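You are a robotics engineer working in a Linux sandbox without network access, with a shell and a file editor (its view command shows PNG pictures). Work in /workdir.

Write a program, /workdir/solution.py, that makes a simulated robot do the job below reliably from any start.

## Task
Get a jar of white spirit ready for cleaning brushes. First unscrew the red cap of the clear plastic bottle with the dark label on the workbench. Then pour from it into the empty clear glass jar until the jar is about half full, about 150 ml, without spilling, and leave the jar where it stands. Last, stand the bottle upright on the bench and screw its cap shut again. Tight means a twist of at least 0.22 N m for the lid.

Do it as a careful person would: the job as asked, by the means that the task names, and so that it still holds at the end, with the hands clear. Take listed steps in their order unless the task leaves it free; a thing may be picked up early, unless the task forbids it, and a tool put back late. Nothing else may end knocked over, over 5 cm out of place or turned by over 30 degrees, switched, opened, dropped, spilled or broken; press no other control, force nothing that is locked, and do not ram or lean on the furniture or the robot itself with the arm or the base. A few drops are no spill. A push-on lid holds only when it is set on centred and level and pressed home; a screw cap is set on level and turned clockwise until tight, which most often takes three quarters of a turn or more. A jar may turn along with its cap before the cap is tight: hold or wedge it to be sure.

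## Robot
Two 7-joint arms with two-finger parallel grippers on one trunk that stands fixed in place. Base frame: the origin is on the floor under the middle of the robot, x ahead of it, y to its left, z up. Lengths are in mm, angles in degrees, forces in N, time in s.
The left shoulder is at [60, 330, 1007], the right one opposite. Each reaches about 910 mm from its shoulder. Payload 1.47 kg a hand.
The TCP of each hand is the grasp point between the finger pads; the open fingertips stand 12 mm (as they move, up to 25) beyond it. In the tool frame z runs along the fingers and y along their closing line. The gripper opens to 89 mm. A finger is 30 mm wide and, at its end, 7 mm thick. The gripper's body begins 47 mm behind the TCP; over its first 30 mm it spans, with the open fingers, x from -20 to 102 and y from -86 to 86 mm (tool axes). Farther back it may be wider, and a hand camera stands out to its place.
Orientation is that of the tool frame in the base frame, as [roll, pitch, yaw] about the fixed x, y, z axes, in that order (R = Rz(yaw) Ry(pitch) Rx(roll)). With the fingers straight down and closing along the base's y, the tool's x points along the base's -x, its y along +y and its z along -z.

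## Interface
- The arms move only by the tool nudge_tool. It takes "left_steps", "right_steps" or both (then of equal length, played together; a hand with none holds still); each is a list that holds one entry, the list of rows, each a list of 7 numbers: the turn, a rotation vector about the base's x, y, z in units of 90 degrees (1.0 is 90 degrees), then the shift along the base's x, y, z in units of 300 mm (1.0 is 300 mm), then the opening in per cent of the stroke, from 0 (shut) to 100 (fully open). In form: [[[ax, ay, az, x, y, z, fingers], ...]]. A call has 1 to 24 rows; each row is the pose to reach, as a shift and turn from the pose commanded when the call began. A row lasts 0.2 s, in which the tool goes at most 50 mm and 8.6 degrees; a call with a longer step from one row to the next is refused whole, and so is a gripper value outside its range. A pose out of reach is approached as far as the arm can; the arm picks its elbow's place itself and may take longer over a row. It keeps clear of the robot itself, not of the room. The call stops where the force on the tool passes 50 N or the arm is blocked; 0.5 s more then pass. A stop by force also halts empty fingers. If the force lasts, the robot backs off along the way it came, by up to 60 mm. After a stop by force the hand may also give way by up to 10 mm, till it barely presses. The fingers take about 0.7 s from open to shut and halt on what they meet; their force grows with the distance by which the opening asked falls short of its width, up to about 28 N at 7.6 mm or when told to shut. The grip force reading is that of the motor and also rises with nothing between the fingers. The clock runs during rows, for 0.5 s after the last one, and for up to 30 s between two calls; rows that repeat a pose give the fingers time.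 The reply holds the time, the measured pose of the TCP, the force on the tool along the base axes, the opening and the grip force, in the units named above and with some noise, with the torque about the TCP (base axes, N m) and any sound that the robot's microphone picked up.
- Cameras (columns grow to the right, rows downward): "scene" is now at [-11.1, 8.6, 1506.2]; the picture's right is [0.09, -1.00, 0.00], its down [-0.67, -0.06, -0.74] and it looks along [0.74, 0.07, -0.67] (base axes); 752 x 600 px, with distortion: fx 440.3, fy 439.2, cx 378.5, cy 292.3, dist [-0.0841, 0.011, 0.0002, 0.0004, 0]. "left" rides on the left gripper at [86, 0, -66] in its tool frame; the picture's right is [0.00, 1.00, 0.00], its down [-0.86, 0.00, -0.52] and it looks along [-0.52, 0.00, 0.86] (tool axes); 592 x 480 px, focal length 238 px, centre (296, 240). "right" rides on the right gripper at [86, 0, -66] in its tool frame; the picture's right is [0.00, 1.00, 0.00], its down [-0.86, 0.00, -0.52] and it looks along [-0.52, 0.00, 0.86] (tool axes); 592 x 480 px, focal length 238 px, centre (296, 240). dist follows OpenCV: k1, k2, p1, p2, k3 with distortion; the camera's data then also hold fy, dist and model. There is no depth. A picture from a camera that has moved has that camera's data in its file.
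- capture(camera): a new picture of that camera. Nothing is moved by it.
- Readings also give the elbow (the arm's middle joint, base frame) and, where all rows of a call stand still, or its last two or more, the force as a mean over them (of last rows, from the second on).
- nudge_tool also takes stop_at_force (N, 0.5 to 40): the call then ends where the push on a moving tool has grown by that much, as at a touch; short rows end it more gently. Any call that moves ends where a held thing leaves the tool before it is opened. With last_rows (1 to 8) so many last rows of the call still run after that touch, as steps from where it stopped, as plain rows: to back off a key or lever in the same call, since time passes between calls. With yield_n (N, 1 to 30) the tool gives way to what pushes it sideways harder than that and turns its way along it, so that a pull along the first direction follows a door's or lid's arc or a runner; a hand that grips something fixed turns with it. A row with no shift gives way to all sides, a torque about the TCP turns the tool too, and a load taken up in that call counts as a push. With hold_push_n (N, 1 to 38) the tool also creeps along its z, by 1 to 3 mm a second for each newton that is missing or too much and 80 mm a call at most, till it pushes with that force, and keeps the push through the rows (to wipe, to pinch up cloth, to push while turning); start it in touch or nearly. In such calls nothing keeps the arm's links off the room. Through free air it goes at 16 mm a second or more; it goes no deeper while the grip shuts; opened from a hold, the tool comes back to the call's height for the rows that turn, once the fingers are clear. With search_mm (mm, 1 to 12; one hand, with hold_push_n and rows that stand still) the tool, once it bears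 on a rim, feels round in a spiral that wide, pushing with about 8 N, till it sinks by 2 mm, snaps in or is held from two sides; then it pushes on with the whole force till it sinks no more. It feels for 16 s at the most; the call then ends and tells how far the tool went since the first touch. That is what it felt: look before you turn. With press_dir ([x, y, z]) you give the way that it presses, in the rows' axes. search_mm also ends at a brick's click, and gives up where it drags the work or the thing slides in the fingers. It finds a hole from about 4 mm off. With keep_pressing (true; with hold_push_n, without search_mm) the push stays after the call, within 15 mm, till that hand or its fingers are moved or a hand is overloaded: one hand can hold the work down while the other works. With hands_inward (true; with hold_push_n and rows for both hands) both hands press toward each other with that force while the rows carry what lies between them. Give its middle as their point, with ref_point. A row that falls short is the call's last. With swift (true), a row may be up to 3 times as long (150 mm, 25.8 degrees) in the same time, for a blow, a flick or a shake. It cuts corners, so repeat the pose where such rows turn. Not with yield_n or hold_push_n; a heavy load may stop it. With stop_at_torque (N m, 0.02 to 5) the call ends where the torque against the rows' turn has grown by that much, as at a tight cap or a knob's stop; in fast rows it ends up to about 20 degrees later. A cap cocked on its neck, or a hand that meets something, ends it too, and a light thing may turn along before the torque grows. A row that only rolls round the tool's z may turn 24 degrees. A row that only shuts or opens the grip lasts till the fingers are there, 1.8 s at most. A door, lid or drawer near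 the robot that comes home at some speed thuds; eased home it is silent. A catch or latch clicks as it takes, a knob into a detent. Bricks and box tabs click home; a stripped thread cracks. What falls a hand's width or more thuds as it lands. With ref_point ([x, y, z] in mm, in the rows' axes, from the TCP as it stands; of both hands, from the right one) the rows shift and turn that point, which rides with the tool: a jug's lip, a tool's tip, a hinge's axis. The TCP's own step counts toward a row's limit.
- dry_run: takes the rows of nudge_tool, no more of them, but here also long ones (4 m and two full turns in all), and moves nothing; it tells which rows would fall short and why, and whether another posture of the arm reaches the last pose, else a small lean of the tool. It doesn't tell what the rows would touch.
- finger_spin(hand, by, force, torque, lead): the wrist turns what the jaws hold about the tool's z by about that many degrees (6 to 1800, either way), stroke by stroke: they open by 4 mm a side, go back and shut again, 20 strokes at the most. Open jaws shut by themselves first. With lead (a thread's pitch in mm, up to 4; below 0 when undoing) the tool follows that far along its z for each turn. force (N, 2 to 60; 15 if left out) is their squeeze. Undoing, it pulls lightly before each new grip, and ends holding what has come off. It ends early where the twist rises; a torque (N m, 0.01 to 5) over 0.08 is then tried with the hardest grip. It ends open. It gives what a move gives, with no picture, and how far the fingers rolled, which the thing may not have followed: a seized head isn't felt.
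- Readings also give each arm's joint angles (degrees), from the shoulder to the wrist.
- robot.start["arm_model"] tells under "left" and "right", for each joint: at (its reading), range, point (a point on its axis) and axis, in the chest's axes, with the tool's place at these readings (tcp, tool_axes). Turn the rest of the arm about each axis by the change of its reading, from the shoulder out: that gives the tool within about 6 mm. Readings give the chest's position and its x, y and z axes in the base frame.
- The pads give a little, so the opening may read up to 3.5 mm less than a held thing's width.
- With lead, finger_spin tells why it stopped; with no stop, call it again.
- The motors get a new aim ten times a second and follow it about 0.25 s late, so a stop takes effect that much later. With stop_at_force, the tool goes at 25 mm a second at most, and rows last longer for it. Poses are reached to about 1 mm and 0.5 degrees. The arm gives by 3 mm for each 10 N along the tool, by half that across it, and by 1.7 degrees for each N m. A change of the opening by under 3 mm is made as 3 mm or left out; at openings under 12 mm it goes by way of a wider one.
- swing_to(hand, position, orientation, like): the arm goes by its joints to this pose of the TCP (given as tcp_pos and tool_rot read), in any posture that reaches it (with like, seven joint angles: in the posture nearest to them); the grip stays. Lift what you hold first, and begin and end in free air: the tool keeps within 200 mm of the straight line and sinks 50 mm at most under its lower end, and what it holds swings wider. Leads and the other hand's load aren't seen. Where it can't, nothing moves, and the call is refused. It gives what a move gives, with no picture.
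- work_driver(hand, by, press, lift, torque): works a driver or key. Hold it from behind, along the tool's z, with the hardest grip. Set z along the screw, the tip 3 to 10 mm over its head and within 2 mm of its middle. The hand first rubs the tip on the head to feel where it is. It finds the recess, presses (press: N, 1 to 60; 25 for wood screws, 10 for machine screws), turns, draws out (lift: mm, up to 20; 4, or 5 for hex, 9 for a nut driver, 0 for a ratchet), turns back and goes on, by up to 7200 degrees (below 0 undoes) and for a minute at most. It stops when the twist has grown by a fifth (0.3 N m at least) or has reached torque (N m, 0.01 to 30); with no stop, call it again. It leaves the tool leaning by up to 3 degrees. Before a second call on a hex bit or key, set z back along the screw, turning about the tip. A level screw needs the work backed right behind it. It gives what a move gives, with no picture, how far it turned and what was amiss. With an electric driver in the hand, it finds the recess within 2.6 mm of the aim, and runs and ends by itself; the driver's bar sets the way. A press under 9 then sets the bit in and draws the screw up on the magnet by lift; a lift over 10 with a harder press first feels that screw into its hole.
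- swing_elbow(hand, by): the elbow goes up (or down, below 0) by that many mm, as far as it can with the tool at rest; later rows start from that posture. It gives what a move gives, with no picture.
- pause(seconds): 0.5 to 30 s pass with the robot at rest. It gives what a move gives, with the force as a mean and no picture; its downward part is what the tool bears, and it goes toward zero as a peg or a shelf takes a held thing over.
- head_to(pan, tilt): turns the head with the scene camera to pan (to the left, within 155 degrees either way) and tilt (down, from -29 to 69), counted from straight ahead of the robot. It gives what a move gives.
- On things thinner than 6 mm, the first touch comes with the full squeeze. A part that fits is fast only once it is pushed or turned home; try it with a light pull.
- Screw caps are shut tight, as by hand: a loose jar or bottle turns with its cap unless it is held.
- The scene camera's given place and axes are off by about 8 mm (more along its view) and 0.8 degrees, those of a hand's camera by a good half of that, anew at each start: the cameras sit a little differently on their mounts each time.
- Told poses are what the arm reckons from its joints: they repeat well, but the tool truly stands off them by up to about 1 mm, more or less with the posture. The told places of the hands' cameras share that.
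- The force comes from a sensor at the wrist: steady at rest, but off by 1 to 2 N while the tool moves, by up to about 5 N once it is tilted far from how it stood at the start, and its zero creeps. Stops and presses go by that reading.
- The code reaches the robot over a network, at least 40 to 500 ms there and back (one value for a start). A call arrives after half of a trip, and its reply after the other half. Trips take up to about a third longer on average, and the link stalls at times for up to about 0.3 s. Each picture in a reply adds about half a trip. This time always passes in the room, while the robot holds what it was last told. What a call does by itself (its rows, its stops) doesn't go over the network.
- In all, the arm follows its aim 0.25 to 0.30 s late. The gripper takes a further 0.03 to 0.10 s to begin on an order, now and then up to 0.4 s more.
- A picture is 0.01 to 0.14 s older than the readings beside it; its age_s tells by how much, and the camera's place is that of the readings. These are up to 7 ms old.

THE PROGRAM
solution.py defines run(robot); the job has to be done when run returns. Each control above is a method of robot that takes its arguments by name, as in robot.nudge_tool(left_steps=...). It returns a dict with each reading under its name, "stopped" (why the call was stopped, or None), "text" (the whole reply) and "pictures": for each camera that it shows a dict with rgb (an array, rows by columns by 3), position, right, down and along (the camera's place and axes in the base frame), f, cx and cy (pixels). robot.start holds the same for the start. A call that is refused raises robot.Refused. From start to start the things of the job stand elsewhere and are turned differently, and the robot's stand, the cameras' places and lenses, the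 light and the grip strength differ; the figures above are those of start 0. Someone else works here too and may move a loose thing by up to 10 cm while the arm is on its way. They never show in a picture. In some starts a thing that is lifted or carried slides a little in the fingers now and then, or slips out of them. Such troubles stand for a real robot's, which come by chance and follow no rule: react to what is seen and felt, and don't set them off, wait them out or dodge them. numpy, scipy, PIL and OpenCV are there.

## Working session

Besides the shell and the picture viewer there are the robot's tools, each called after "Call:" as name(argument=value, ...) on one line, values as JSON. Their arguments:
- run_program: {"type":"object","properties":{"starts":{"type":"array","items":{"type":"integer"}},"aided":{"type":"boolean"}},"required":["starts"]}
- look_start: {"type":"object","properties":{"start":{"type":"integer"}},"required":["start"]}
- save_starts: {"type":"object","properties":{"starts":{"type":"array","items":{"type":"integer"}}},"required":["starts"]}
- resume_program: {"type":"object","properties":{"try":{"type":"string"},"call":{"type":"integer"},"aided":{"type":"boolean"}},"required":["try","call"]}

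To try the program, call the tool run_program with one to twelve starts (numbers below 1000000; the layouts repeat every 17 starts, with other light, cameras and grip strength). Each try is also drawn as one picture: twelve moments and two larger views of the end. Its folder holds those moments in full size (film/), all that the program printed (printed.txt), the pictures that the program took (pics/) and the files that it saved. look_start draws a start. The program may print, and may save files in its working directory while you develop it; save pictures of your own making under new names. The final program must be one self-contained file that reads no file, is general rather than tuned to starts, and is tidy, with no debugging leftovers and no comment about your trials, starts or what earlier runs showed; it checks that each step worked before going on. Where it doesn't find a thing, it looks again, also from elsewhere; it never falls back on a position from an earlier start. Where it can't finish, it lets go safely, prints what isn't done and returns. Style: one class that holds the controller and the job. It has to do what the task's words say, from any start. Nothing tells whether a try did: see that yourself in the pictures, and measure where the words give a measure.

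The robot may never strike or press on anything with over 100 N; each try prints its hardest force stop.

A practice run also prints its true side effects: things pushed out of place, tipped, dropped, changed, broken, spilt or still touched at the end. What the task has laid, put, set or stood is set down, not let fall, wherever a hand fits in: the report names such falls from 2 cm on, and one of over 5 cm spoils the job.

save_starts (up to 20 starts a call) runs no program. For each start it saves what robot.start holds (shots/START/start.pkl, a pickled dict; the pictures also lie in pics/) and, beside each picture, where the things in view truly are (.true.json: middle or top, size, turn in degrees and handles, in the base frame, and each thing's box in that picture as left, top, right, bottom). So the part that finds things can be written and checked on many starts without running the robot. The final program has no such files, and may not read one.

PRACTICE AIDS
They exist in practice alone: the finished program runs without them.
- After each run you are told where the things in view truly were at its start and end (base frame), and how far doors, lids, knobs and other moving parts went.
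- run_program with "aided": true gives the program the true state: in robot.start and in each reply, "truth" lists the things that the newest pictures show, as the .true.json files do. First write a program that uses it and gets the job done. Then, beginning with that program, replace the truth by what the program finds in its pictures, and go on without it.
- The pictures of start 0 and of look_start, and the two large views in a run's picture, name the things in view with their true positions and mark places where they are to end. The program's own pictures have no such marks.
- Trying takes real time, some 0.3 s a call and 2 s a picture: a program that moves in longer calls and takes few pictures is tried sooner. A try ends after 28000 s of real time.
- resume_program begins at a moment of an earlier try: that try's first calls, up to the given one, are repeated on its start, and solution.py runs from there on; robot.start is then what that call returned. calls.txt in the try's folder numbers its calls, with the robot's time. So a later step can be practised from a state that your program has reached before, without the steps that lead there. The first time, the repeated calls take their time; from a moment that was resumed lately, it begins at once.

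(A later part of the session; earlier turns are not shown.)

View /tmp/a.png

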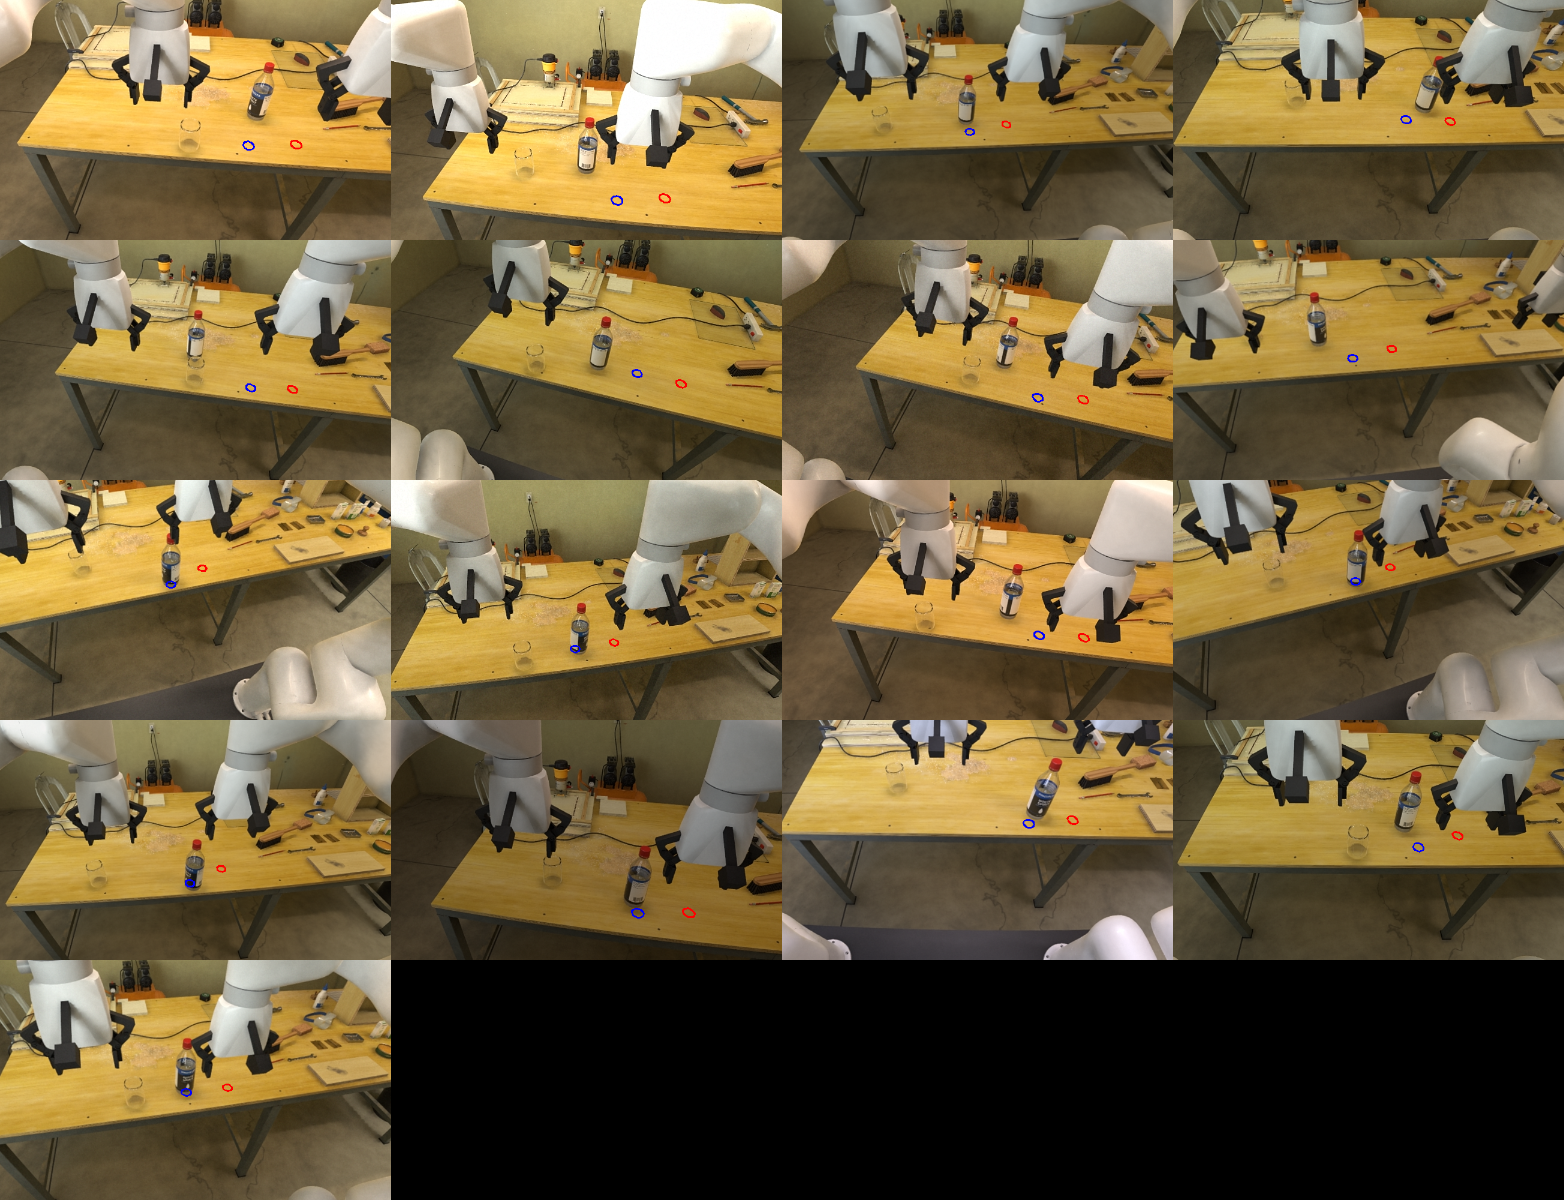

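Call:
run_program(starts=[212,204,17,220,5,23,201,206], aided=true)

```text
start 212: the program ran to its end; ended at 189 s after 111 calls; force stops 0; side effects: none; picture: runs/028_start212/film.png
truly, at the start (base frame, mm): white spirit bottle middle [593.0, -193.0, 901.0], turned -172.0 degrees; brush jar middle [765.0, 191.0, 834.0], turned -58.0 degrees; lid middle [593.0, -193.0, 1015.0], turned -172.0 degrees
truly, at the end (base frame, mm): white spirit bottle middle [593.0, -188.0, 901.0], turned -179.0 degrees; brush jar middle [765.0, 191.0, 834.0], turned -58.0 degrees; lid middle [593.0, -188.0, 1016.0], turned -95.0 degrees
2 q=[-15, 18, 38, 79, -11, 87, 7]
#105 [2s] t=177.0 capture right TRUE bottle=[593, -188, 902]/0 sh jar=[765, 191, 834]/0 lid=[593, -188, 1016]/0
    cap_height 2.972372059965892
#106 [2s] t=178.4 nudge_tool right p=[592.0, -186.0, 1079.7] F=[-0.15, 0.39, 0.3] w=72.9/54.2 q=[-15, 18, 38, 79, -11, 87, 7]
#107 [2s] t=179.5 nudge_tool right p=[592.0, -185.8, 1079.4] F=[-0.4, 0.3, 0.1] w=72.9/54.2 q=[-13, 18, 36, 79, -10, 86, 20]
#108 [5s] t=181.8 nudge_tool right p=[519.2, -280.2, 1190.0] F=[-0.1, 0.4, 0.0] w=72.9/88.9 q=[-20, -31, 16, 123, 30, 52, -35]
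#109 [2s] t=183.1 nudge_tool left p=[594.0, -188.7, 909.9] F=[0.26, -0.14, -1.04] w=88.9/88.9 q=[83, 84, -65, 96, 13, -60, 60]
#110 [3s] t=184.4 nudge_tool left p=[540.2, -136.3, 910.7] F=[0.0, -0.2, -1.0] w=88.9/88.9 q=[91, 80, -64, 116, 14, -70, 60]
#111 [7s] t=189.0 nudge_tool left p=[679.4, 400.8, 1190.0] F=[-0.4, -1.6, -0.6] w=88.9/88.9 q=[54, 40, -92, 121, -34, -61, 64]
The job is done. The jar holds about 148 ml.
real end 19:36:46

start 204: the program ran to its end; ended at 240 s after 146 calls; force stops 0; side effects: none; picture: runs/028_start204/film.png
truly, at the start (base frame, mm): white spirit bottle middle [841.0, -271.0, 901.0], turned -157.0 degrees; brush jar middle [646.0, 0.0, 834.0], turned -163.0 degrees
truly, at the end (base frame, mm): white spirit bottle middle [653.0, -210.0, 901.0], turned -142.0 degrees; brush jar middle [646.0, 0.0, 834.0], turned -163.0 degrees; lid middle [653.0, -210.0, 1016.0], turned -73.0 degrees
7/54.5 q=[-4, 32, 26, 58, -14, 93, 7]
#140 [1s] t=227.8 capture right TRUE bottle=[654, -209, 902]/0 sh jar=[646, 0, 834]/0 lid=[654, -209, 1016]/0
    cap_height 0.8642607461734997
#141 [2s] t=229.2 nudge_tool right p=[653.6, -206.8, 1080.7] F=[-0.22, -0.09, 0.27] w=72.7/54.5 q=[-4, 32, 26, 58, -14, 93, 7]
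#142 [2s] t=230.3 nudge_tool right p=[653.6, -207.0, 1080.5] F=[-0.3, -0.2, 0.5] w=72.7/54.5 q=[-2, 32, 24, 57, -13, 93, 19]
#143 [4s] t=232.6 nudge_tool right p=[519.7, -280.1, 1190.2] F=[-0.4, 0.1, -0.2] w=72.7/88.8 q=[-14, -30, 12, 124, 26, 50, -32]
#144 [2s] t=233.9 nudge_tool left p=[655.4, -210.8, 910.2] F=[0.45, 0.05, 0.32] w=88.8/88.8 q=[77, 90, -69, 80, 20, -44, 59]
#145 [2s] t=235.3 nudge_tool left p=[595.9, -165.1, 910.5] F=[0.4, -0.1, 0.2] w=88.8/88.8 q=[88, 85, -67, 103, 18, -55, 60]
#146 [7s] t=240.2 nudge_tool left p=[679.9, 401.2, 1190.0] F=[0.4, -0.1, 0.0] w=88.8/88.8 q=[55, 36, -91, 122, -33, -59, 61]
The job is done. The jar holds about 150 ml.
real end 19:39:31

start 17: the program ran to its end; ended at 238 s after 135 calls; force stops 0; side effects: none; picture: runs/028_start17/film.png
truly, at the start (base frame, mm): white spirit bottle middle [841.0, -271.0, 901.0], turned -157.0 degrees; brush jar middle [646.0, 0.0, 834.0], turned -163.0 degrees
truly, at the end (base frame, mm): white spirit bottle middle [650.0, -235.0, 901.0], turned -145.0 degrees; brush jar middle [646.0, 0.0, 834.0], turned -163.0 degrees; lid middle [650.0, -235.0, 1016.0], turned -72.0 degrees
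/54.0 q=[-9, 28, 28, 63, -13, 92, 7]
#129 [1s] t=225.1 capture right TRUE bottle=[649, -235, 902]/0 sh jar=[646, 0, 834]/0 lid=[649, -235, 1016]/0
    cap_height 0.7712030226592788
#130 [2s] t=226.7 nudge_tool right p=[648.4, -238.0, 1080.8] F=[-0.49, -0.08, -0.42] w=73.4/54.0 q=[-9, 28, 28, 63, -13, 92, 7]
#131 [2s] t=227.9 nudge_tool right p=[648.4, -238.1, 1080.8] F=[-0.2, 0.0, -0.6] w=73.4/54.0 q=[-8, 28, 26, 63, -12, 91, 20]
#132 [6s] t=230.4 nudge_tool right p=[520.1, -279.8, 1189.3] F=[0.7, -2.2, -1.3] w=73.4/88.9 q=[-17, -30, 14, 124, 28, 50, -33]
#133 [2s] t=231.8 nudge_tool left p=[652.7, -237.7, 911.0] F=[1.23, 1.37, -1.24] w=88.9/88.9 q=[76, 92, -69, 74, 23, -39, 57]
#134 [2s] t=233.1 nudge_tool left p=[593.0, -191.9, 910.0] F=[1.2, 1.1, -1.1] w=88.9/88.9 q=[88, 85, -65, 98, 21, -51, 57]
#135 [7s] t=237.9 nudge_tool left p=[679.7, 400.4, 1190.1] F=[0.2, 2.1, -0.3] w=88.9/88.9 q=[55, 34, -89, 122, -33, -59, 59]
The job is done. The jar holds about 149 ml.
real end 19:39:58

start 220: the program ran to its end; ended at 178 s after 115 calls; force stops 0; side effects: none; picture: runs/028_start220/film.png
truly, at the start (base frame, mm): white spirit bottle middle [655.0, -219.0, 901.0], turned -85.0 degrees; brush jar middle [621.0, -13.0, 834.0], turned 105.0 degrees; lid middle [655.0, -219.0, 1015.0], turned -85.0 degrees
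truly, at the end (base frame, mm): white spirit bottle middle [650.0, -221.0, 901.0], turned -77.0 degrees; brush jar middle [621.0, -13.0, 834.0], turned 105.0 degrees; lid middle [650.0, -221.0, 1016.0], turned -20.0 degrees
54.0 q=[-6, 29, 26, 61, -12, 92, 6]
#108 [2s] t=166.7 capture right TRUE bottle=[651, -221, 902]/0 sh jar=[621, -13, 834]/0 lid=[651, -221, 1016]/0
    cap_height 2.6772462500476877
#109 [2s] t=167.8 nudge_tool right p=[650.3, -223.3, 1079.4] F=[-0.63, 0.2, -0.02] w=73.1/54.0 q=[-6, 30, 26, 61, -12, 92, 6]
#110 [2s] t=168.8 nudge_tool right p=[650.0, -223.5, 1079.4] F=[-0.5, 0.4, -0.1] w=73.1/54.0 q=[-5, 29, 24, 61, -11, 92, 20]
#111 [5s] t=171.2 nudge_tool right p=[519.8, -280.2, 1190.2] F=[-1.4, -0.2, -0.1] w=73.1/88.9 q=[-15, -30, 12, 124, 26, 50, -32]
#112 [2s] t=172.4 nudge_tool left p=[653.5, -223.0, 908.6] F=[-0.5, 0.26, 0.84] w=88.6/88.9 q=[82, 94, -73, 79, 30, -33, 57]
#113 [3s] t=173.6 nudge_tool left p=[588.7, -184.8, 908.2] F=[-0.5, 0.5, 0.7] w=88.6/88.9 q=[94, 88, -68, 102, 28, -43, 56]
#114 [6s] t=178.2 nudge_tool left p=[679.4, 401.0, 1189.8] F=[-0.3, 0.2, 0.4] w=88.6/88.9 q=[55, 30, -86, 123, -32, -56, 53]
The job is done. The jar holds about 157 ml.
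real end 19:36:49

start 5: the program ran to its end; ended at 306 s after 161 calls; force stops 0; side effects: none; picture: runs/028_start5/film.png
truly, at the start (base frame, mm): white spirit bottle middle [639.0, 54.0, 901.0], turned 22.0 degrees; brush jar middle [547.0, 304.0, 834.0], turned 7.0 degrees; lid middle [639.0, 54.0, 1015.0], turned 22.0 degrees
truly, at the end (base frame, mm): white spirit bottle middle [621.0, -132.0, 901.0], turned 6.0 degrees; brush jar middle [547.0, 304.0, 834.0], turned 7.0 degrees; lid middle [621.0, -132.0, 1016.0], turned 85.0 degrees
, 0.4, 0.6] w=72.8/54.4 q=[2, 28, 27, 64, -12, 91, 6]
#155 [2s] t=291.9 capture right TRUE bottle=[621, -133, 902]/0 sh jar=[547, 304, 834]/0 lid=[621, -133, 1016]/0
    cap_height 1.843516696239817
#156 [4s] t=293.9 nudge_tool right p=[619.7, -135.1, 1079.2] F=[0.35, 0.3, 0.34] w=72.8/54.4 q=[2, 28, 27, 64, -12, 91, 6]
#157 [3s] t=295.3 nudge_tool right p=[619.8, -135.6, 1080.1] F=[0.2, 0.6, 0.5] w=72.8/54.4 q=[3, 28, 24, 64, -11, 91, 19]
#158 [7s] t=298.0 nudge_tool right p=[519.4, -280.6, 1189.8] F=[0.0, 0.3, 0.4] w=72.8/88.7 q=[-9, -30, 8, 124, 23, 49, -30]
#159 [3s] t=299.7 nudge_tool left p=[625.7, -136.2, 910.1] F=[0.34, 0.81, 1.86] w=88.7/88.7 q=[51, 60, -16, 98, 4, -66, 12]
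#160 [3s] t=301.3 nudge_tool left p=[566.7, -89.3, 910.1] F=[0.3, 0.7, 2.0] w=88.7/88.7 q=[53, 52, -15, 117, 4, -77, 11]
#161 [7s] t=306.0 nudge_tool left p=[681.0, 400.4, 1190.8] F=[1.6, 1.2, 2.3] w=88.7/88.7 q=[23, 7, -39, 127, -22, -46, 21]
The job is done. The jar holds about 165 ml.
real end 19:43:59

start 23: the program ran to its end; ended at 222 s after 132 calls; force stops 0; side effects: none; picture: runs/028_start23/film.png
truly, at the start (base frame, mm): white spirit bottle middle [812.0, 2.0, 901.0], turned 80.0 degrees; brush jar middle [671.0, 130.0, 834.0], turned -131.0 degrees
truly, at the end (base frame, mm): white spirit bottle middle [626.0, -108.0, 901.0], turned 67.0 degrees; brush jar middle [671.0, 130.0, 834.0], turned -131.0 degrees; lid middle [626.0, -108.0, 1016.0], turned 149.0 degrees
w=72.8/54.2 q=[6, 33, 27, 55, -14, 94, 7]
#126 [1s] t=210.0 capture right TRUE bottle=[625, -108, 902]/0 sh jar=[671, 130, 834]/0 lid=[625, -107, 1016]/0
    cap_height 2.11413633817574
#127 [2s] t=211.3 nudge_tool right p=[627.2, -106.8, 1081.3] F=[0.09, 0.03, 0.13] w=72.8/54.2 q=[6, 33, 27, 55, -14, 94, 7]
#128 [2s] t=212.4 nudge_tool right p=[626.8, -106.8, 1080.9] F=[0.1, 0.0, 0.3] w=72.8/54.2 q=[8, 33, 24, 55, -13, 94, 19]
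#129 [5s] t=215.4 nudge_tool right p=[519.3, -279.9, 1189.9] F=[0.5, 0.0, 0.7] w=72.8/88.7 q=[-8, -30, 7, 124, 22, 49, -30]
#130 [2s] t=216.7 nudge_tool left p=[628.6, -110.1, 911.3] F=[-0.35, -3.81, -1.2] w=88.7/88.7 q=[77, 79, -61, 103, 12, -65, 55]
#131 [2s] t=217.9 nudge_tool left p=[569.6, -64.2, 911.5] F=[-0.4, -3.8, -0.9] w=88.7/88.7 q=[84, 76, -60, 121, 13, -75, 56]
#132 [6s] t=222.2 nudge_tool left p=[679.5, 400.6, 1190.0] F=[-1.1, -4.3, -2.5] w=88.7/88.7 q=[55, 37, -91, 122, -32, -60, 60]
The job is done. The jar holds about 162 ml.
real end 19:39:23

start 201: the program ran to its end; ended at 255 s after 130 calls; force stops 0; side effects: none; picture: runs/028_start201/film.png
truly, at the start (base frame, mm): white spirit bottle middle [596.0, -332.0, 901.0], turned -94.0 degrees; brush jar middle [726.0, 216.0, 834.0], turned 141.0 degrees; lid middle [596.0, -332.0, 1015.0], turned -94.0 degrees
truly, at the end (base frame, mm): white spirit bottle middle [567.0, -300.0, 901.0], turned -94.0 degrees; brush jar middle [726.0, 216.0, 834.0], turned 141.0 degrees; lid middle [567.0, -300.0, 1016.0], turned -24.0 degrees
] w=73.2/54.3 q=[-40, 8, 46, 92, -6, 83, 4]
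#124 [2s] t=240.0 capture right TRUE bottle=[568, -301, 902]/1 sh jar=[726, 216, 834]/0 lid=[569, -302, 1016]/1
    cap_height 1.173797612418639
#125 [4s] t=242.1 nudge_tool right p=[566.5, -303.7, 1080.2] F=[0.1, 0.13, -0.85] w=73.2/54.3 q=[-40, 8, 46, 92, -6, 83, 4]
#126 [3s] t=243.5 nudge_tool right p=[566.5, -304.2, 1080.1] F=[0.0, 0.2, -0.7] w=73.2/54.3 q=[-38, 8, 45, 92, -6, 83, 20]
#127 [7s] t=246.2 nudge_tool right p=[519.8, -279.9, 1189.8] F=[-1.4, 0.9, -1.1] w=73.2/88.7 q=[-31, -33, 24, 123, 37, 55, -40]
#128 [3s] t=247.8 nudge_tool left p=[572.2, -305.3, 910.0] F=[0.23, 0.92, 1.62] w=88.7/88.7 q=[78, 86, -61, 72, 14, -48, 53]
#129 [3s] t=249.3 nudge_tool left p=[525.3, -247.2, 909.4] F=[0.0, 0.6, 1.6] w=88.3/88.7 q=[88, 79, -59, 97, 12, -61, 53]
#130 [11s] t=254.8 nudge_tool left p=[680.7, 400.4, 1190.5] F=[2.1, 1.8, 0.0] w=88.7/88.7 q=[54, 32, -88, 122, -32, -58, 56]
The job is done. The jar holds about 156 ml.
real end 19:41:57

start 206: the program ran to its end; ended at 239 s after 128 calls; force stops 0; side effects: none; picture: runs/028_start206/film.png
truly, at the start (base frame, mm): white spirit bottle middle [701.0, -103.0, 901.0], turned 5.0 degrees; brush jar middle [664.0, 284.0, 834.0], turned -129.0 degrees; lid middle [701.0, -103.0, 1015.0], turned 5.0 degrees
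truly, at the end (base frame, mm): white spirit bottle middle [619.0, -125.0, 901.0], turned 6.0 degrees; brush jar middle [664.0, 284.0, 834.0], turned -129.0 degrees; lid middle [619.0, -125.0, 1016.0], turned 82.0 degrees
=72.8/54.2 q=[1, 28, 29, 64, -13, 91, 7]
#122 [2s] t=225.5 capture right TRUE bottle=[620, -125, 902]/0 sh jar=[664, 284, 834]/0 lid=[620, -125, 1016]/0
    cap_height 1.1489704176805162
#123 [3s] t=227.2 nudge_tool right p=[617.4, -127.9, 1079.6] F=[0.14, 0.26, 0.11] w=72.8/54.2 q=[1, 28, 29, 64, -13, 91, 7]
#124 [3s] t=228.4 nudge_tool right p=[617.1, -127.5, 1079.7] F=[0.2, 0.0, -0.1] w=72.8/54.2 q=[3, 28, 27, 64, -12, 91, 19]
#125 [6s] t=230.8 nudge_tool right p=[519.2, -280.3, 1190.2] F=[0.3, 0.0, 0.3] w=72.8/88.3 q=[-11, -30, 10, 124, 24, 49, -31]
#126 [3s] t=232.4 nudge_tool left p=[621.8, -127.0, 909.0] F=[0.55, -0.23, -0.69] w=88.7/88.3 q=[67, 66, -39, 101, 9, -66, 32]
#127 [3s] t=233.9 nudge_tool left p=[562.7, -80.0, 908.8] F=[0.8, -0.4, -1.1] w=88.7/88.3 q=[71, 60, -39, 119, 9, -77, 31]
#128 [9s] t=238.4 nudge_tool left p=[680.6, 401.1, 1190.0] F=[1.4, -1.2, -0.3] w=88.7/88.3 q=[49, 16, -71, 125, -28, -50, 35]
The job is done. The jar holds about 152 ml.
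real end 19:41:01
```

```bash
cd /workdir && grep -H "slid in\|Trying again\|Not done\|Looking again\|held thing\|REFUSED\|slipped" runs/028*/printed.txt | cut -c1-200; echo; for s in 212 204; do echo "== $s"; awk '/find_neck/ && !f {f=1} f' runs/028_start$s/printed.txt | grep -v "seen_amount\|capture scene\|dry_run" | cut -c1-175 | head -62; done
```

```text
runs/028_start17/printed.txt:The bottle has slid in the fingers; taking it afresh.
runs/028_start204/printed.txt:The bottle has slid in the fingers; taking it afresh.
runs/028_start204/printed.txt:The bottle has slid in the fingers; taking it afresh.
runs/028_start220/printed.txt:REFUSED swing_to it found no way there; nothing moved
runs/028_start5/printed.txt:The bottle has slid in the fingers; taking it afresh.
runs/028_start5/printed.txt:The bottle has slid in the fingers; taking it afresh.

== 212
    find_neck (True, array([ 595. , -191.5,  779.1]))
#30 [2s] t=72.6 capture right TRUE bottle=[595, -193, 902]/0 sh jar=[765, 191, 834]/0 lid=[595, -193, 1073]/0
    cap_offset [ 0.4 -0.5 -3.8]
#31 [11s] t=76.3 nudge_tool right p=[595.5, -193.2, 1078.2] F=[-0.4, -0.2, -0.2] w=74.5/33.9 q=[-24, 22, 50, 78, -17, 88, 6]
#32 [7s] t=78.2 nudge_tool right p=[659.4, -359.3, 1080.1] F=[-0.3, 0.4, 0.0] w=74.5/33.9 q=[-28, 32, 41, 61, -21, 93, 10]
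#33 [6s] t=80.3 nudge_tool left p=[599.2, -195.6, 946.3] F=[0.3, -0.3, -4.4] w=74.5/33.9 q=[84, 82, -69, 97, 8, -57, 64]
#34 [2s] t=80.3 capture left TRUE bottle=[595, -192, 937]/0 sh jar=[765, 191, 834]/0 lid=[659, -360, 1076]/0
    find_mouth (True, array([110.8,  -0.9,  -7. ]))
#35 [15s] t=86.1 nudge_tool left p=[599.3, -196.6, 1059.7] F=[0.2, -0.3, -4.3] w=74.5/33.9 q=[86, 68, -76, 99, -7, -53, 69]
#36 [3s] t=86.1 capture left TRUE bottle=[595, -193, 1050]/0 sh jar=[765, 191, 834]/0 lid=[659, -360, 1076]/0
    find_mouth (True, array([110.7,  -1.2,  -6.5]))
#37 [4s] t=87.9 pause left p=[599.2, -196.7, 1059.2] F=[0.21, -0.17, -4.4] w=74.5/33.9 q=[86, 68, -76, 99, -7, -53, 69]
    lift_bottle (422, 84.8)
#38 [2s] t=87.9 capture left TRUE bottle=[595, -193, 1050]/0 sh jar=[765, 191, 834]/0 lid=[659, -360, 1076]/0
    find_mouth (True, array([110.9,  -1.2,  -6.5]))
    plan_pour (np.float64(-0.40498077076377115), 22)
#40 [11s] t=92.3 nudge_tool left p=[773.4, 334.0, 1056.2] F=[0.1, -0.8, -4.0] w=74.5/33.9 q=[27, 70, -75, 90, -18, -81, 76]
    track_jar (array([770. , 190. , 779.7]), array([767. , 190. , 779.6]))
#42 [2s] t=92.3 capture left TRUE bottle=[769, 336, 1047]/0 sh jar=[765, 191, 834]/0 lid=[659, -360, 1076]/0
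    find_mouth (True, array([111.2,  -2. ,  -6.6]))
#43 [7s] t=95.4 nudge_tool left p=[773.1, 318.1, 957.4] F=[-0.1, -0.8, -3.6] w=74.5/33.9 q=[35, 85, -87, 95, -19, -77, 52]
    track_jar (array([771. , 190. , 779.7]), array([767. , 190. , 779.6]))
#45 [2s] t=95.4 capture left TRUE bottle=[768, 326, 951]/40 sh jar=[765, 191, 834]/0 lid=[659, -360, 1076]/0
    find_mouth (True, array([110.7,  -2.1,  -5.3]))
#46 [15s] t=99.7 nudge_tool left p=[772.4, 310.8, 903.4] F=[-0.1, -1.4, -3.7] w=74.5/33.9 q=[45, 100, -100, 102, -22, -66, 32]
#47 [4s] t=99.7 capture left TRUE bottle=[768, 321, 904]/82 sh jar=[765, 191, 834]/0 lid=[659, -360, 1076]/0
    find_mouth (True, array([110.8,  -2.1,  -3.4]))
    track_jar (array([771. , 190. , 779.7]), array([767. , 190. , 779.6]))
    shows_wall True
    watch_jar ('scene', array([771. , 190. , 779.7]))
#49 [13s] t=101.4 nudge_tool left p=[770.0, 311.3, 904.5] F=[0.0, -1.2, -3.6] w=74.5/33.9 q=[46, 100, -100, 102, -23, -66, 32]
#50 [14s] t=102.6 pause left p=[770.1, 311.2, 904.5] F=[-0.03, -1.28, -3.69] w=74.5/33.9 q=[46, 100, -100, 102, -23, -66, 32]
#51 [10s] t=103.5 nudge_tool left p=[770.4, 311.1, 905.9] F=[-0.1, -1.3, -3.7] w=74.5/33.9 q=[46, 100, -101, 102, -23, -66, 31]
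#53 [13s] t=104.7 nudge_tool left p=[769.8, 311.3, 907.4] F=[-0.5, -1.3, -3.5] w=74.5/33.9 q=[46, 100, -101, 102, -24, -66, 31]
#55 [18s] t=105.8 nudge_tool left p=[770.2, 311.7, 909.1] F=[-0.3, -1.4, -3.8] w=74.5/33.9 q=[46, 100, -101, 102, -24, -65, 31]
#57 [27s] t=106.9 nudge_tool left p=[770.5, 311.6, 909.6] F=[-0.4, -1.4, -3.6] w=74.5/33.9 q=[46, 100, -102, 102, -25, -65, 30]
#59 [26s] t=108.0 nudge_tool left p=[770.6, 311.5, 910.7] F=[-0.2, -1.4, -3.5] w=74.5/33.9 q=[46, 100, -102, 102, -25, -65, 30]
#61 [40s] t=109.4 nudge_tool left p=[769.6, 311.6, 912.4] F=[-0.2, -1.2, -3.5] w=74.1/33.9 q=[46, 100, -102, 103, -26, -65, 30]
#63 [29s] t=110.5 nudge_tool left p=[769.7, 311.8, 912.7] F=[-0.2, -1.2, -3.3] w=74.1/33.9 q=[46, 100, -102, 103, -26, -65, 30]
#65 [23s] t=111.7 nudge_tool left p=[770.2, 310.4, 913.7] F=[-0.4, -1.2, -3.1] w=74.1/33.9 q=[47, 100, -103, 102, -26, -64, 30]
#67 [27s] t=112.8 nudge_tool left p=[770.4, 310.6, 914.1] F=[-0.3, -1.3, -3.0] w=74.1/33.9 q=[47, 100, -103, 102, -26, -64, 29]
#69 [29s] t=113.9 nudge_tool left p=[770.5, 310.7, 914.4] F=[-0.3, -1.3, -2.9] w=74.1/33.9 q=[47, 100, -103, 102, -26, -64, 29]
#71 [27s] t=115.0 nudge_tool left p=[769.9, 310.5, 915.0] F=[0.0, -1.3, -3.2] w=74.1/33.9 q=[47, 100, -103, 103, -26, -64, 29]
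#73 [23s] t=116.2 nudge_tool left p=[770.5, 310.9, 915.6] F=[-0.3, -1.3, -2.8] w=74.1/33.9 q=[47, 100, -103, 102, -26, -64, 29]
#75 [18s] t=117.3 nudge_tool left p=[770.5, 310.9, 915.6] F=[-0.22, -1.27, -2.79] w=74.1/33.9 q=[47, 100, -103, 102, -26, -64, 29]
#77 [27s] t=118.8 nudge_tool left p=[770.1, 310.7, 898.4] F=[-0.3, -1.1, -2.7] w=74.1/33.9 q=[45, 98, -97, 102, -22, -67, 32]
#78 [18s] t=120.5 pause left p=[770.1, 310.8, 898.6] F=[-0.22, -1.2, -2.73] w=74.1/33.9 q=[45, 98, -97, 102, -22, -67, 32]
    fill (147.6, np.float64(90.96585401004708))
#80 [12s] t=124.8 nudge_tool left p=[770.0, 333.8, 1056.4] F=[0.0, -1.0, -3.0] w=74.1/33.9 q=[27, 68, -74, 91, -20, -81, 74]
    track_jar (array([770. , 191. , 779.7]), array([767. , 190. , 779.6]))
#82 [11s] t=128.6 nudge_tool left p=[599.4, -191.3, 1064.2] F=[0.7, 0.3, -3.2] w=72.9/33.9 q=[86, 66, -74, 100, -8, -53, 67]
#83 [3s] t=128.6 capture left TRUE bottle=[595, -187, 1048]/2 sh jar=[765, 191, 834]/0 lid=[659, -360, 1076]/0
    find_mouth (True, array([104.1,   0.4, -10.9]))
#84 [7s] t=131.1 nudge_tool left p=[592.6, -189.4, 957.7] F=[0.1, -0.1, -3.1] w=72.9/33.9 q=[85, 79, -69, 100, 7, -58, 64]
#85 [11s] t=135.3 nudge_tool left p=[592.8, -189.7, 918.1] F=[0.3, -0.2, -3.1] w=72.9/33.9 q=[84, 83, -66, 98, 12, -59, 61] STOP: stopped in row 18 (left hand): the force on t
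#86 [4s] t=136.5 nudge_tool left p=[592.8, -189.7, 918.3] F=[0.25, -0.1, -1.46] w=88.9/33.9 q=[84, 83, -66, 98, 12, -59, 61]
#87 [2s] t=137.6 nudge_tool left p=[592.7, -189.7, 918.2] F=[0.25, -0.06, -1.0] w=88.9/33.9 q=[84, 83, -66, 98, 12, -59, 61]
#88 [3s] t=138.9 nudge_tool left p=[552.8, -150.9, 918.2] F=[0.2, -0.2, -1.0] w=88.9/33.9 q=[90, 80, -65, 112, 12, -67, 60]
#89 [3s] t=138.9 capture left TRUE bottle=[592, -188, 901]/0 sh jar=[765, 191, 834]/0 lid=[659, -360, 1076]/0
    find_neck (True, array([ 591.7, -186.7,  778.5]))
#90 [2s] t=140.3 nudge_tool left p=[556.0, -151.1, 910.7] F=[0.1, -0.1, -0.8] w=88.9/33.9 q=[89, 82, -65, 111, 13, -67, 61]
#91 [2s] t=140.3 capture left TRUE bottle=[592, -188, 901]/0 sh jar=[765, 191, 834]/0 lid=[659, -360, 1076]/0
== 204
    find_neck (True, array([ 651.1, -225.6,  780.1]))
#42 [2s] t=90.1 capture right TRUE bottle=[650, -228, 902]/0 sh jar=[646, 0, 834]/0 lid=[649, -229, 1070]/0
    cap_offset [1.2 0.4 2.3]
#43 [8s] t=93.9 nudge_tool right p=[648.4, -228.1, 1081.7] F=[-0.4, 0.2, 0.1] w=74.9/34.3 q=[-15, 32, 42, 61, -22, 94, 11]
#44 [6s] t=96.0 nudge_tool right p=[669.6, -408.9, 1082.0] F=[-0.4, 0.1, 0.2] w=74.9/34.1 q=[-25, 36, 34, 52, -20, 97, 8]
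#45 [4s] t=98.1 nudge_tool left p=[654.5, -232.1, 946.3] F=[0.1, 0.0, -3.8] w=74.4/34.1 q=[79, 89, -75, 79, 15, -39, 67]
#46 [2s] t=98.1 capture left TRUE bottle=[651, -228, 921]/1 sh jar=[646, 0, 834]/0 lid=[670, -410, 1070]/1
    find_mouth (True, array([96.4, -2.5, -7.4]))
The bottle has slid in the fingers; taking it afresh.
#47 [6s] t=101.3 nudge_tool left p=[654.5, -232.5, 927.6] F=[0.1, 0.3, -0.2] w=74.4/34.1 q=[78, 92, -75, 77, 18, -39, 65] STOP: stopped in row 10 (left hand): the force on the
#48 [3s] t=102.6 nudge_tool left p=[654.5, -232.6, 927.6] F=[0.25, 0.09, -0.04] w=88.8/34.1 q=[78, 92, -75, 77, 18, -39, 65]
#49 [2s] t=103.7 nudge_tool left p=[654.5, -232.5, 927.6] F=[0.25, 0.02, 0.05] w=88.8/34.1 q=[78, 92, -75, 77, 18, -39, 65]
#50 [2s] t=104.9 nudge_tool left p=[611.1, -198.3, 927.3] F=[0.0, 0.2, -0.3] w=88.8/34.1 q=[88, 88, -72, 96, 17, -48, 65]
#51 [1s] t=104.9 capture left TRUE bottle=[651, -227, 901]/0 sh jar=[646, 0, 834]/0 lid=[669, -410, 1070]/1
    find_neck (True, array([ 651.2, -222.1,  780.7]))
#52 [2s] t=106.2 nudge_tool left p=[611.6, -192.4, 911.3] F=[0.4, 0.3, 0.2] w=88.8/34.1 q=[87, 90, -71, 95, 19, -49, 65]
#53 [2s] t=106.2 capture left TRUE bottle=[651, -227, 901]/0 sh jar=[646, 0, 834]/0 lid=[670, -410, 1070]/1
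    find_neck (True, array([ 652.7, -223.2,  780.6]))
#54 [3s] t=108.2 nudge_tool left p=[656.5, -226.3, 909.8] F=[0.3, -0.1, 0.1] w=88.8/34.1 q=[77, 94, -74, 76, 21, -40, 64]
#55 [4s] t=110.0 nudge_tool left p=[655.9, -226.5, 911.6] F=[-0.55, -0.35, 1.74] w=74.4/34.1 q=[77, 94, -74, 76, 20, -40, 64]
#56 [6s] t=112.6 nudge_tool left p=[656.9, -226.3, 945.5] F=[0.3, 0.0, -3.6] w=73.2/34.1 q=[78, 88, -73, 79, 15, -40, 64]
#57 [2s] t=112.6 capture left TRUE bottle=[655, -224, 917]/0 sh jar=[646, 0, 834]/0 lid=[670, -410, 1070]/1
    find_mouth (True, array([93.3, -4.3, -5.4]))
The bottle has slid in the fingers; taking it afresh.
#58 [7s] t=115.5 nudge_tool left p=[656.3, -226.6, 930.5] F=[0.4, 0.0, -0.1] w=73.2/34.1 q=[78, 91, -75, 78, 17, -40, 66] STOP: stopped in row 8 (left hand): the force on the 
#59 [4s] t=116.8 nudge_tool left p=[656.3, -226.6, 930.6] F=[0.38, 0.04, 0.24] w=88.8/34.1 q=[78, 91, -75, 78, 17, -40, 66]
#60 [3s] t=117.9 nudge_tool left p=[656.3, -226.6, 930.5] F=[0.39, 0.07, 0.37] w=88.8/34.1 q=[78, 91, -75, 78, 17, -40, 66]
#61 [3s] t=119.1 nudge_tool left p=[612.9, -191.8, 930.2] F=[0.1, 0.0, -0.2] w=88.8/34.1 q=[87, 88, -73, 96, 16, -49, 67]
#62 [2s] t=119.1 capture left TRUE bottle=[654, -225, 901]/0 sh jar=[646, 0, 834]/0 lid=[669, -410, 1070]/1
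    find_neck (True, array([ 653.9, -219.7,  780.9]))
#63 [3s] t=120.5 nudge_tool left p=[614.6, -188.3, 910.4] F=[0.4, -0.7, -0.3] w=88.8/34.1 q=[86, 90, -72, 95, 18, -49, 66]
#64 [2s] t=120.5 capture left TRUE bottle=[654, -225, 901]/0 sh jar=[646, 0, 834]/0 lid=[669, -410, 1070]/1
    find_neck (True, array([ 654. , -220.6,  780.4]))
#65 [3s] t=122.5 nudge_tool left p=[658.5, -223.4, 910.1] F=[-0.2, 0.2, -0.1] w=88.8/34.1 q=[77, 93, -74, 77, 20, -40, 64]
#66 [4s] t=124.3 nudge_tool left p=[658.0, -223.6, 910.5] F=[-0.03, -0.52, 0.03] w=73.2/34.1 q=[77, 93, -74, 77, 20, -41, 64]
#67 [4s] t=126.4 nudge_tool left p=[658.3, -223.4, 944.8] F=[0.7, 0.2, -3.0] w=73.2/34.1 q=[78, 89, -75, 80, 14, -41, 67]
#68 [2s] t=126.4 capture left TRUE bottle=[657, -222, 936]/1 sh jar=[646, 0, 834]/0 lid=[670, -410, 1070]/1
    find_mouth (True, array([113. ,  -4.8,  -3.3]))
#69 [15s] t=132.2 nudge_tool left p=[658.4, -223.0, 1058.3] F=[0.3, 0.2, -3.5] w=73.2/34.1 q=[78, 73, -75, 82, -4, -38, 71]
#70 [3s] t=132.2 capture left TRUE bottle=[657, -222, 1049]/1 sh jar=[646, 0, 834]/0 lid=[670, -410, 1070]/1
    find_mouth (True, array([112.9,  -4.6,  -2.9]))
#71 [3s] t=133.9 pause left p=[658.4, -223.0, 1057.9] F=[0.41, -0.1, -3.31] w=73.2/34.1 q=[78, 73, -75, 82, -4, -38, 71]
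    lift_bottle (375, 86.1)
#72 [3s] t=133.9 capture left TRUE bottle=[657, -222, 1049]/1 sh jar=[646, 0, 834]/0 lid=[670, -410, 1070]/1
    find_mouth (True, array([113. ,  -4.4,  -2.9]))
    plan_pour (np.float64(-17.971527662109725), 22)
#74 [8s] t=137.2 nudge_tool left p=[688.1, 134.1, 1056.9] F=[0.0, 0.2, -3.0] w=72.7/34.1 q=[52, 67, -78, 106, -19, -88, 73]
    track_jar (array([643. ,  -1. , 782.4]), array([643. ,  -1. , 782.4]))
#76 [3s] t=137.2 capture left TRUE bottle=[687, 135, 1043]/2 sh jar=[646, 0, 834]/0 lid=[670, -410, 1070]/0
    find_mouth (True, array([107.6,  -2.7,  -4.2]))
#77 [9s] t=140.4 nudge_tool left p=[684.6, 117.5, 962.6] F=[0.1, 0.0, -3.4] w=72.7/34.1 q=[60, 84, -88, 110, -19, -84, 50]
    track_jar (array([643. ,  -1. , 782.4]), array([643. ,  -1. , 782.4]))
#79 [3s] t=140.4 capture left TRUE bottle=[686, 127, 953]/39 sh jar=[646, 0, 834]/0 lid=[670, -410, 1070]/0
    find_mouth (True, array([106.3,  -3.9,  -4.4]))
#80 [25s] t=145.0 nudge_tool left p=[681.9, 108.9, 906.6] F=[0.5, 0.0, -3.3] w=72.7/34.1 q=[71, 98, -97, 116, -23, -71, 26]
#81 [6s] t=145.0 capture left TRUE bottle=[684, 123, 906]/83 sh jar=[646, 0, 834]/0 lid=[670, -410, 1070]/0
    find_mouth (True, array([105.3,  -2.9,  -2.7]))
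    track_jar (array([642. ,  -2. , 782.4]), array([643. ,  -1. , 782.4]))
    shows_wall True
    watch_jar ('scene', array([642. ,  -2. , 782.4]))
#83 [32s] t=146.5 nudge_tool left p=[680.1, 109.0, 908.7] F=[0.4, 0.1, -3.6] w=72.7/34.1 q=[72, 98, -97, 117, -23, -70, 25]
#84 [32s] t=147.7 pause left p=[680.3, 109.0, 908.9] F=[0.33, 0.18, -3.59] w=72.7/34.1 q=[71, 98, -97, 116, -23, -70, 25]
```

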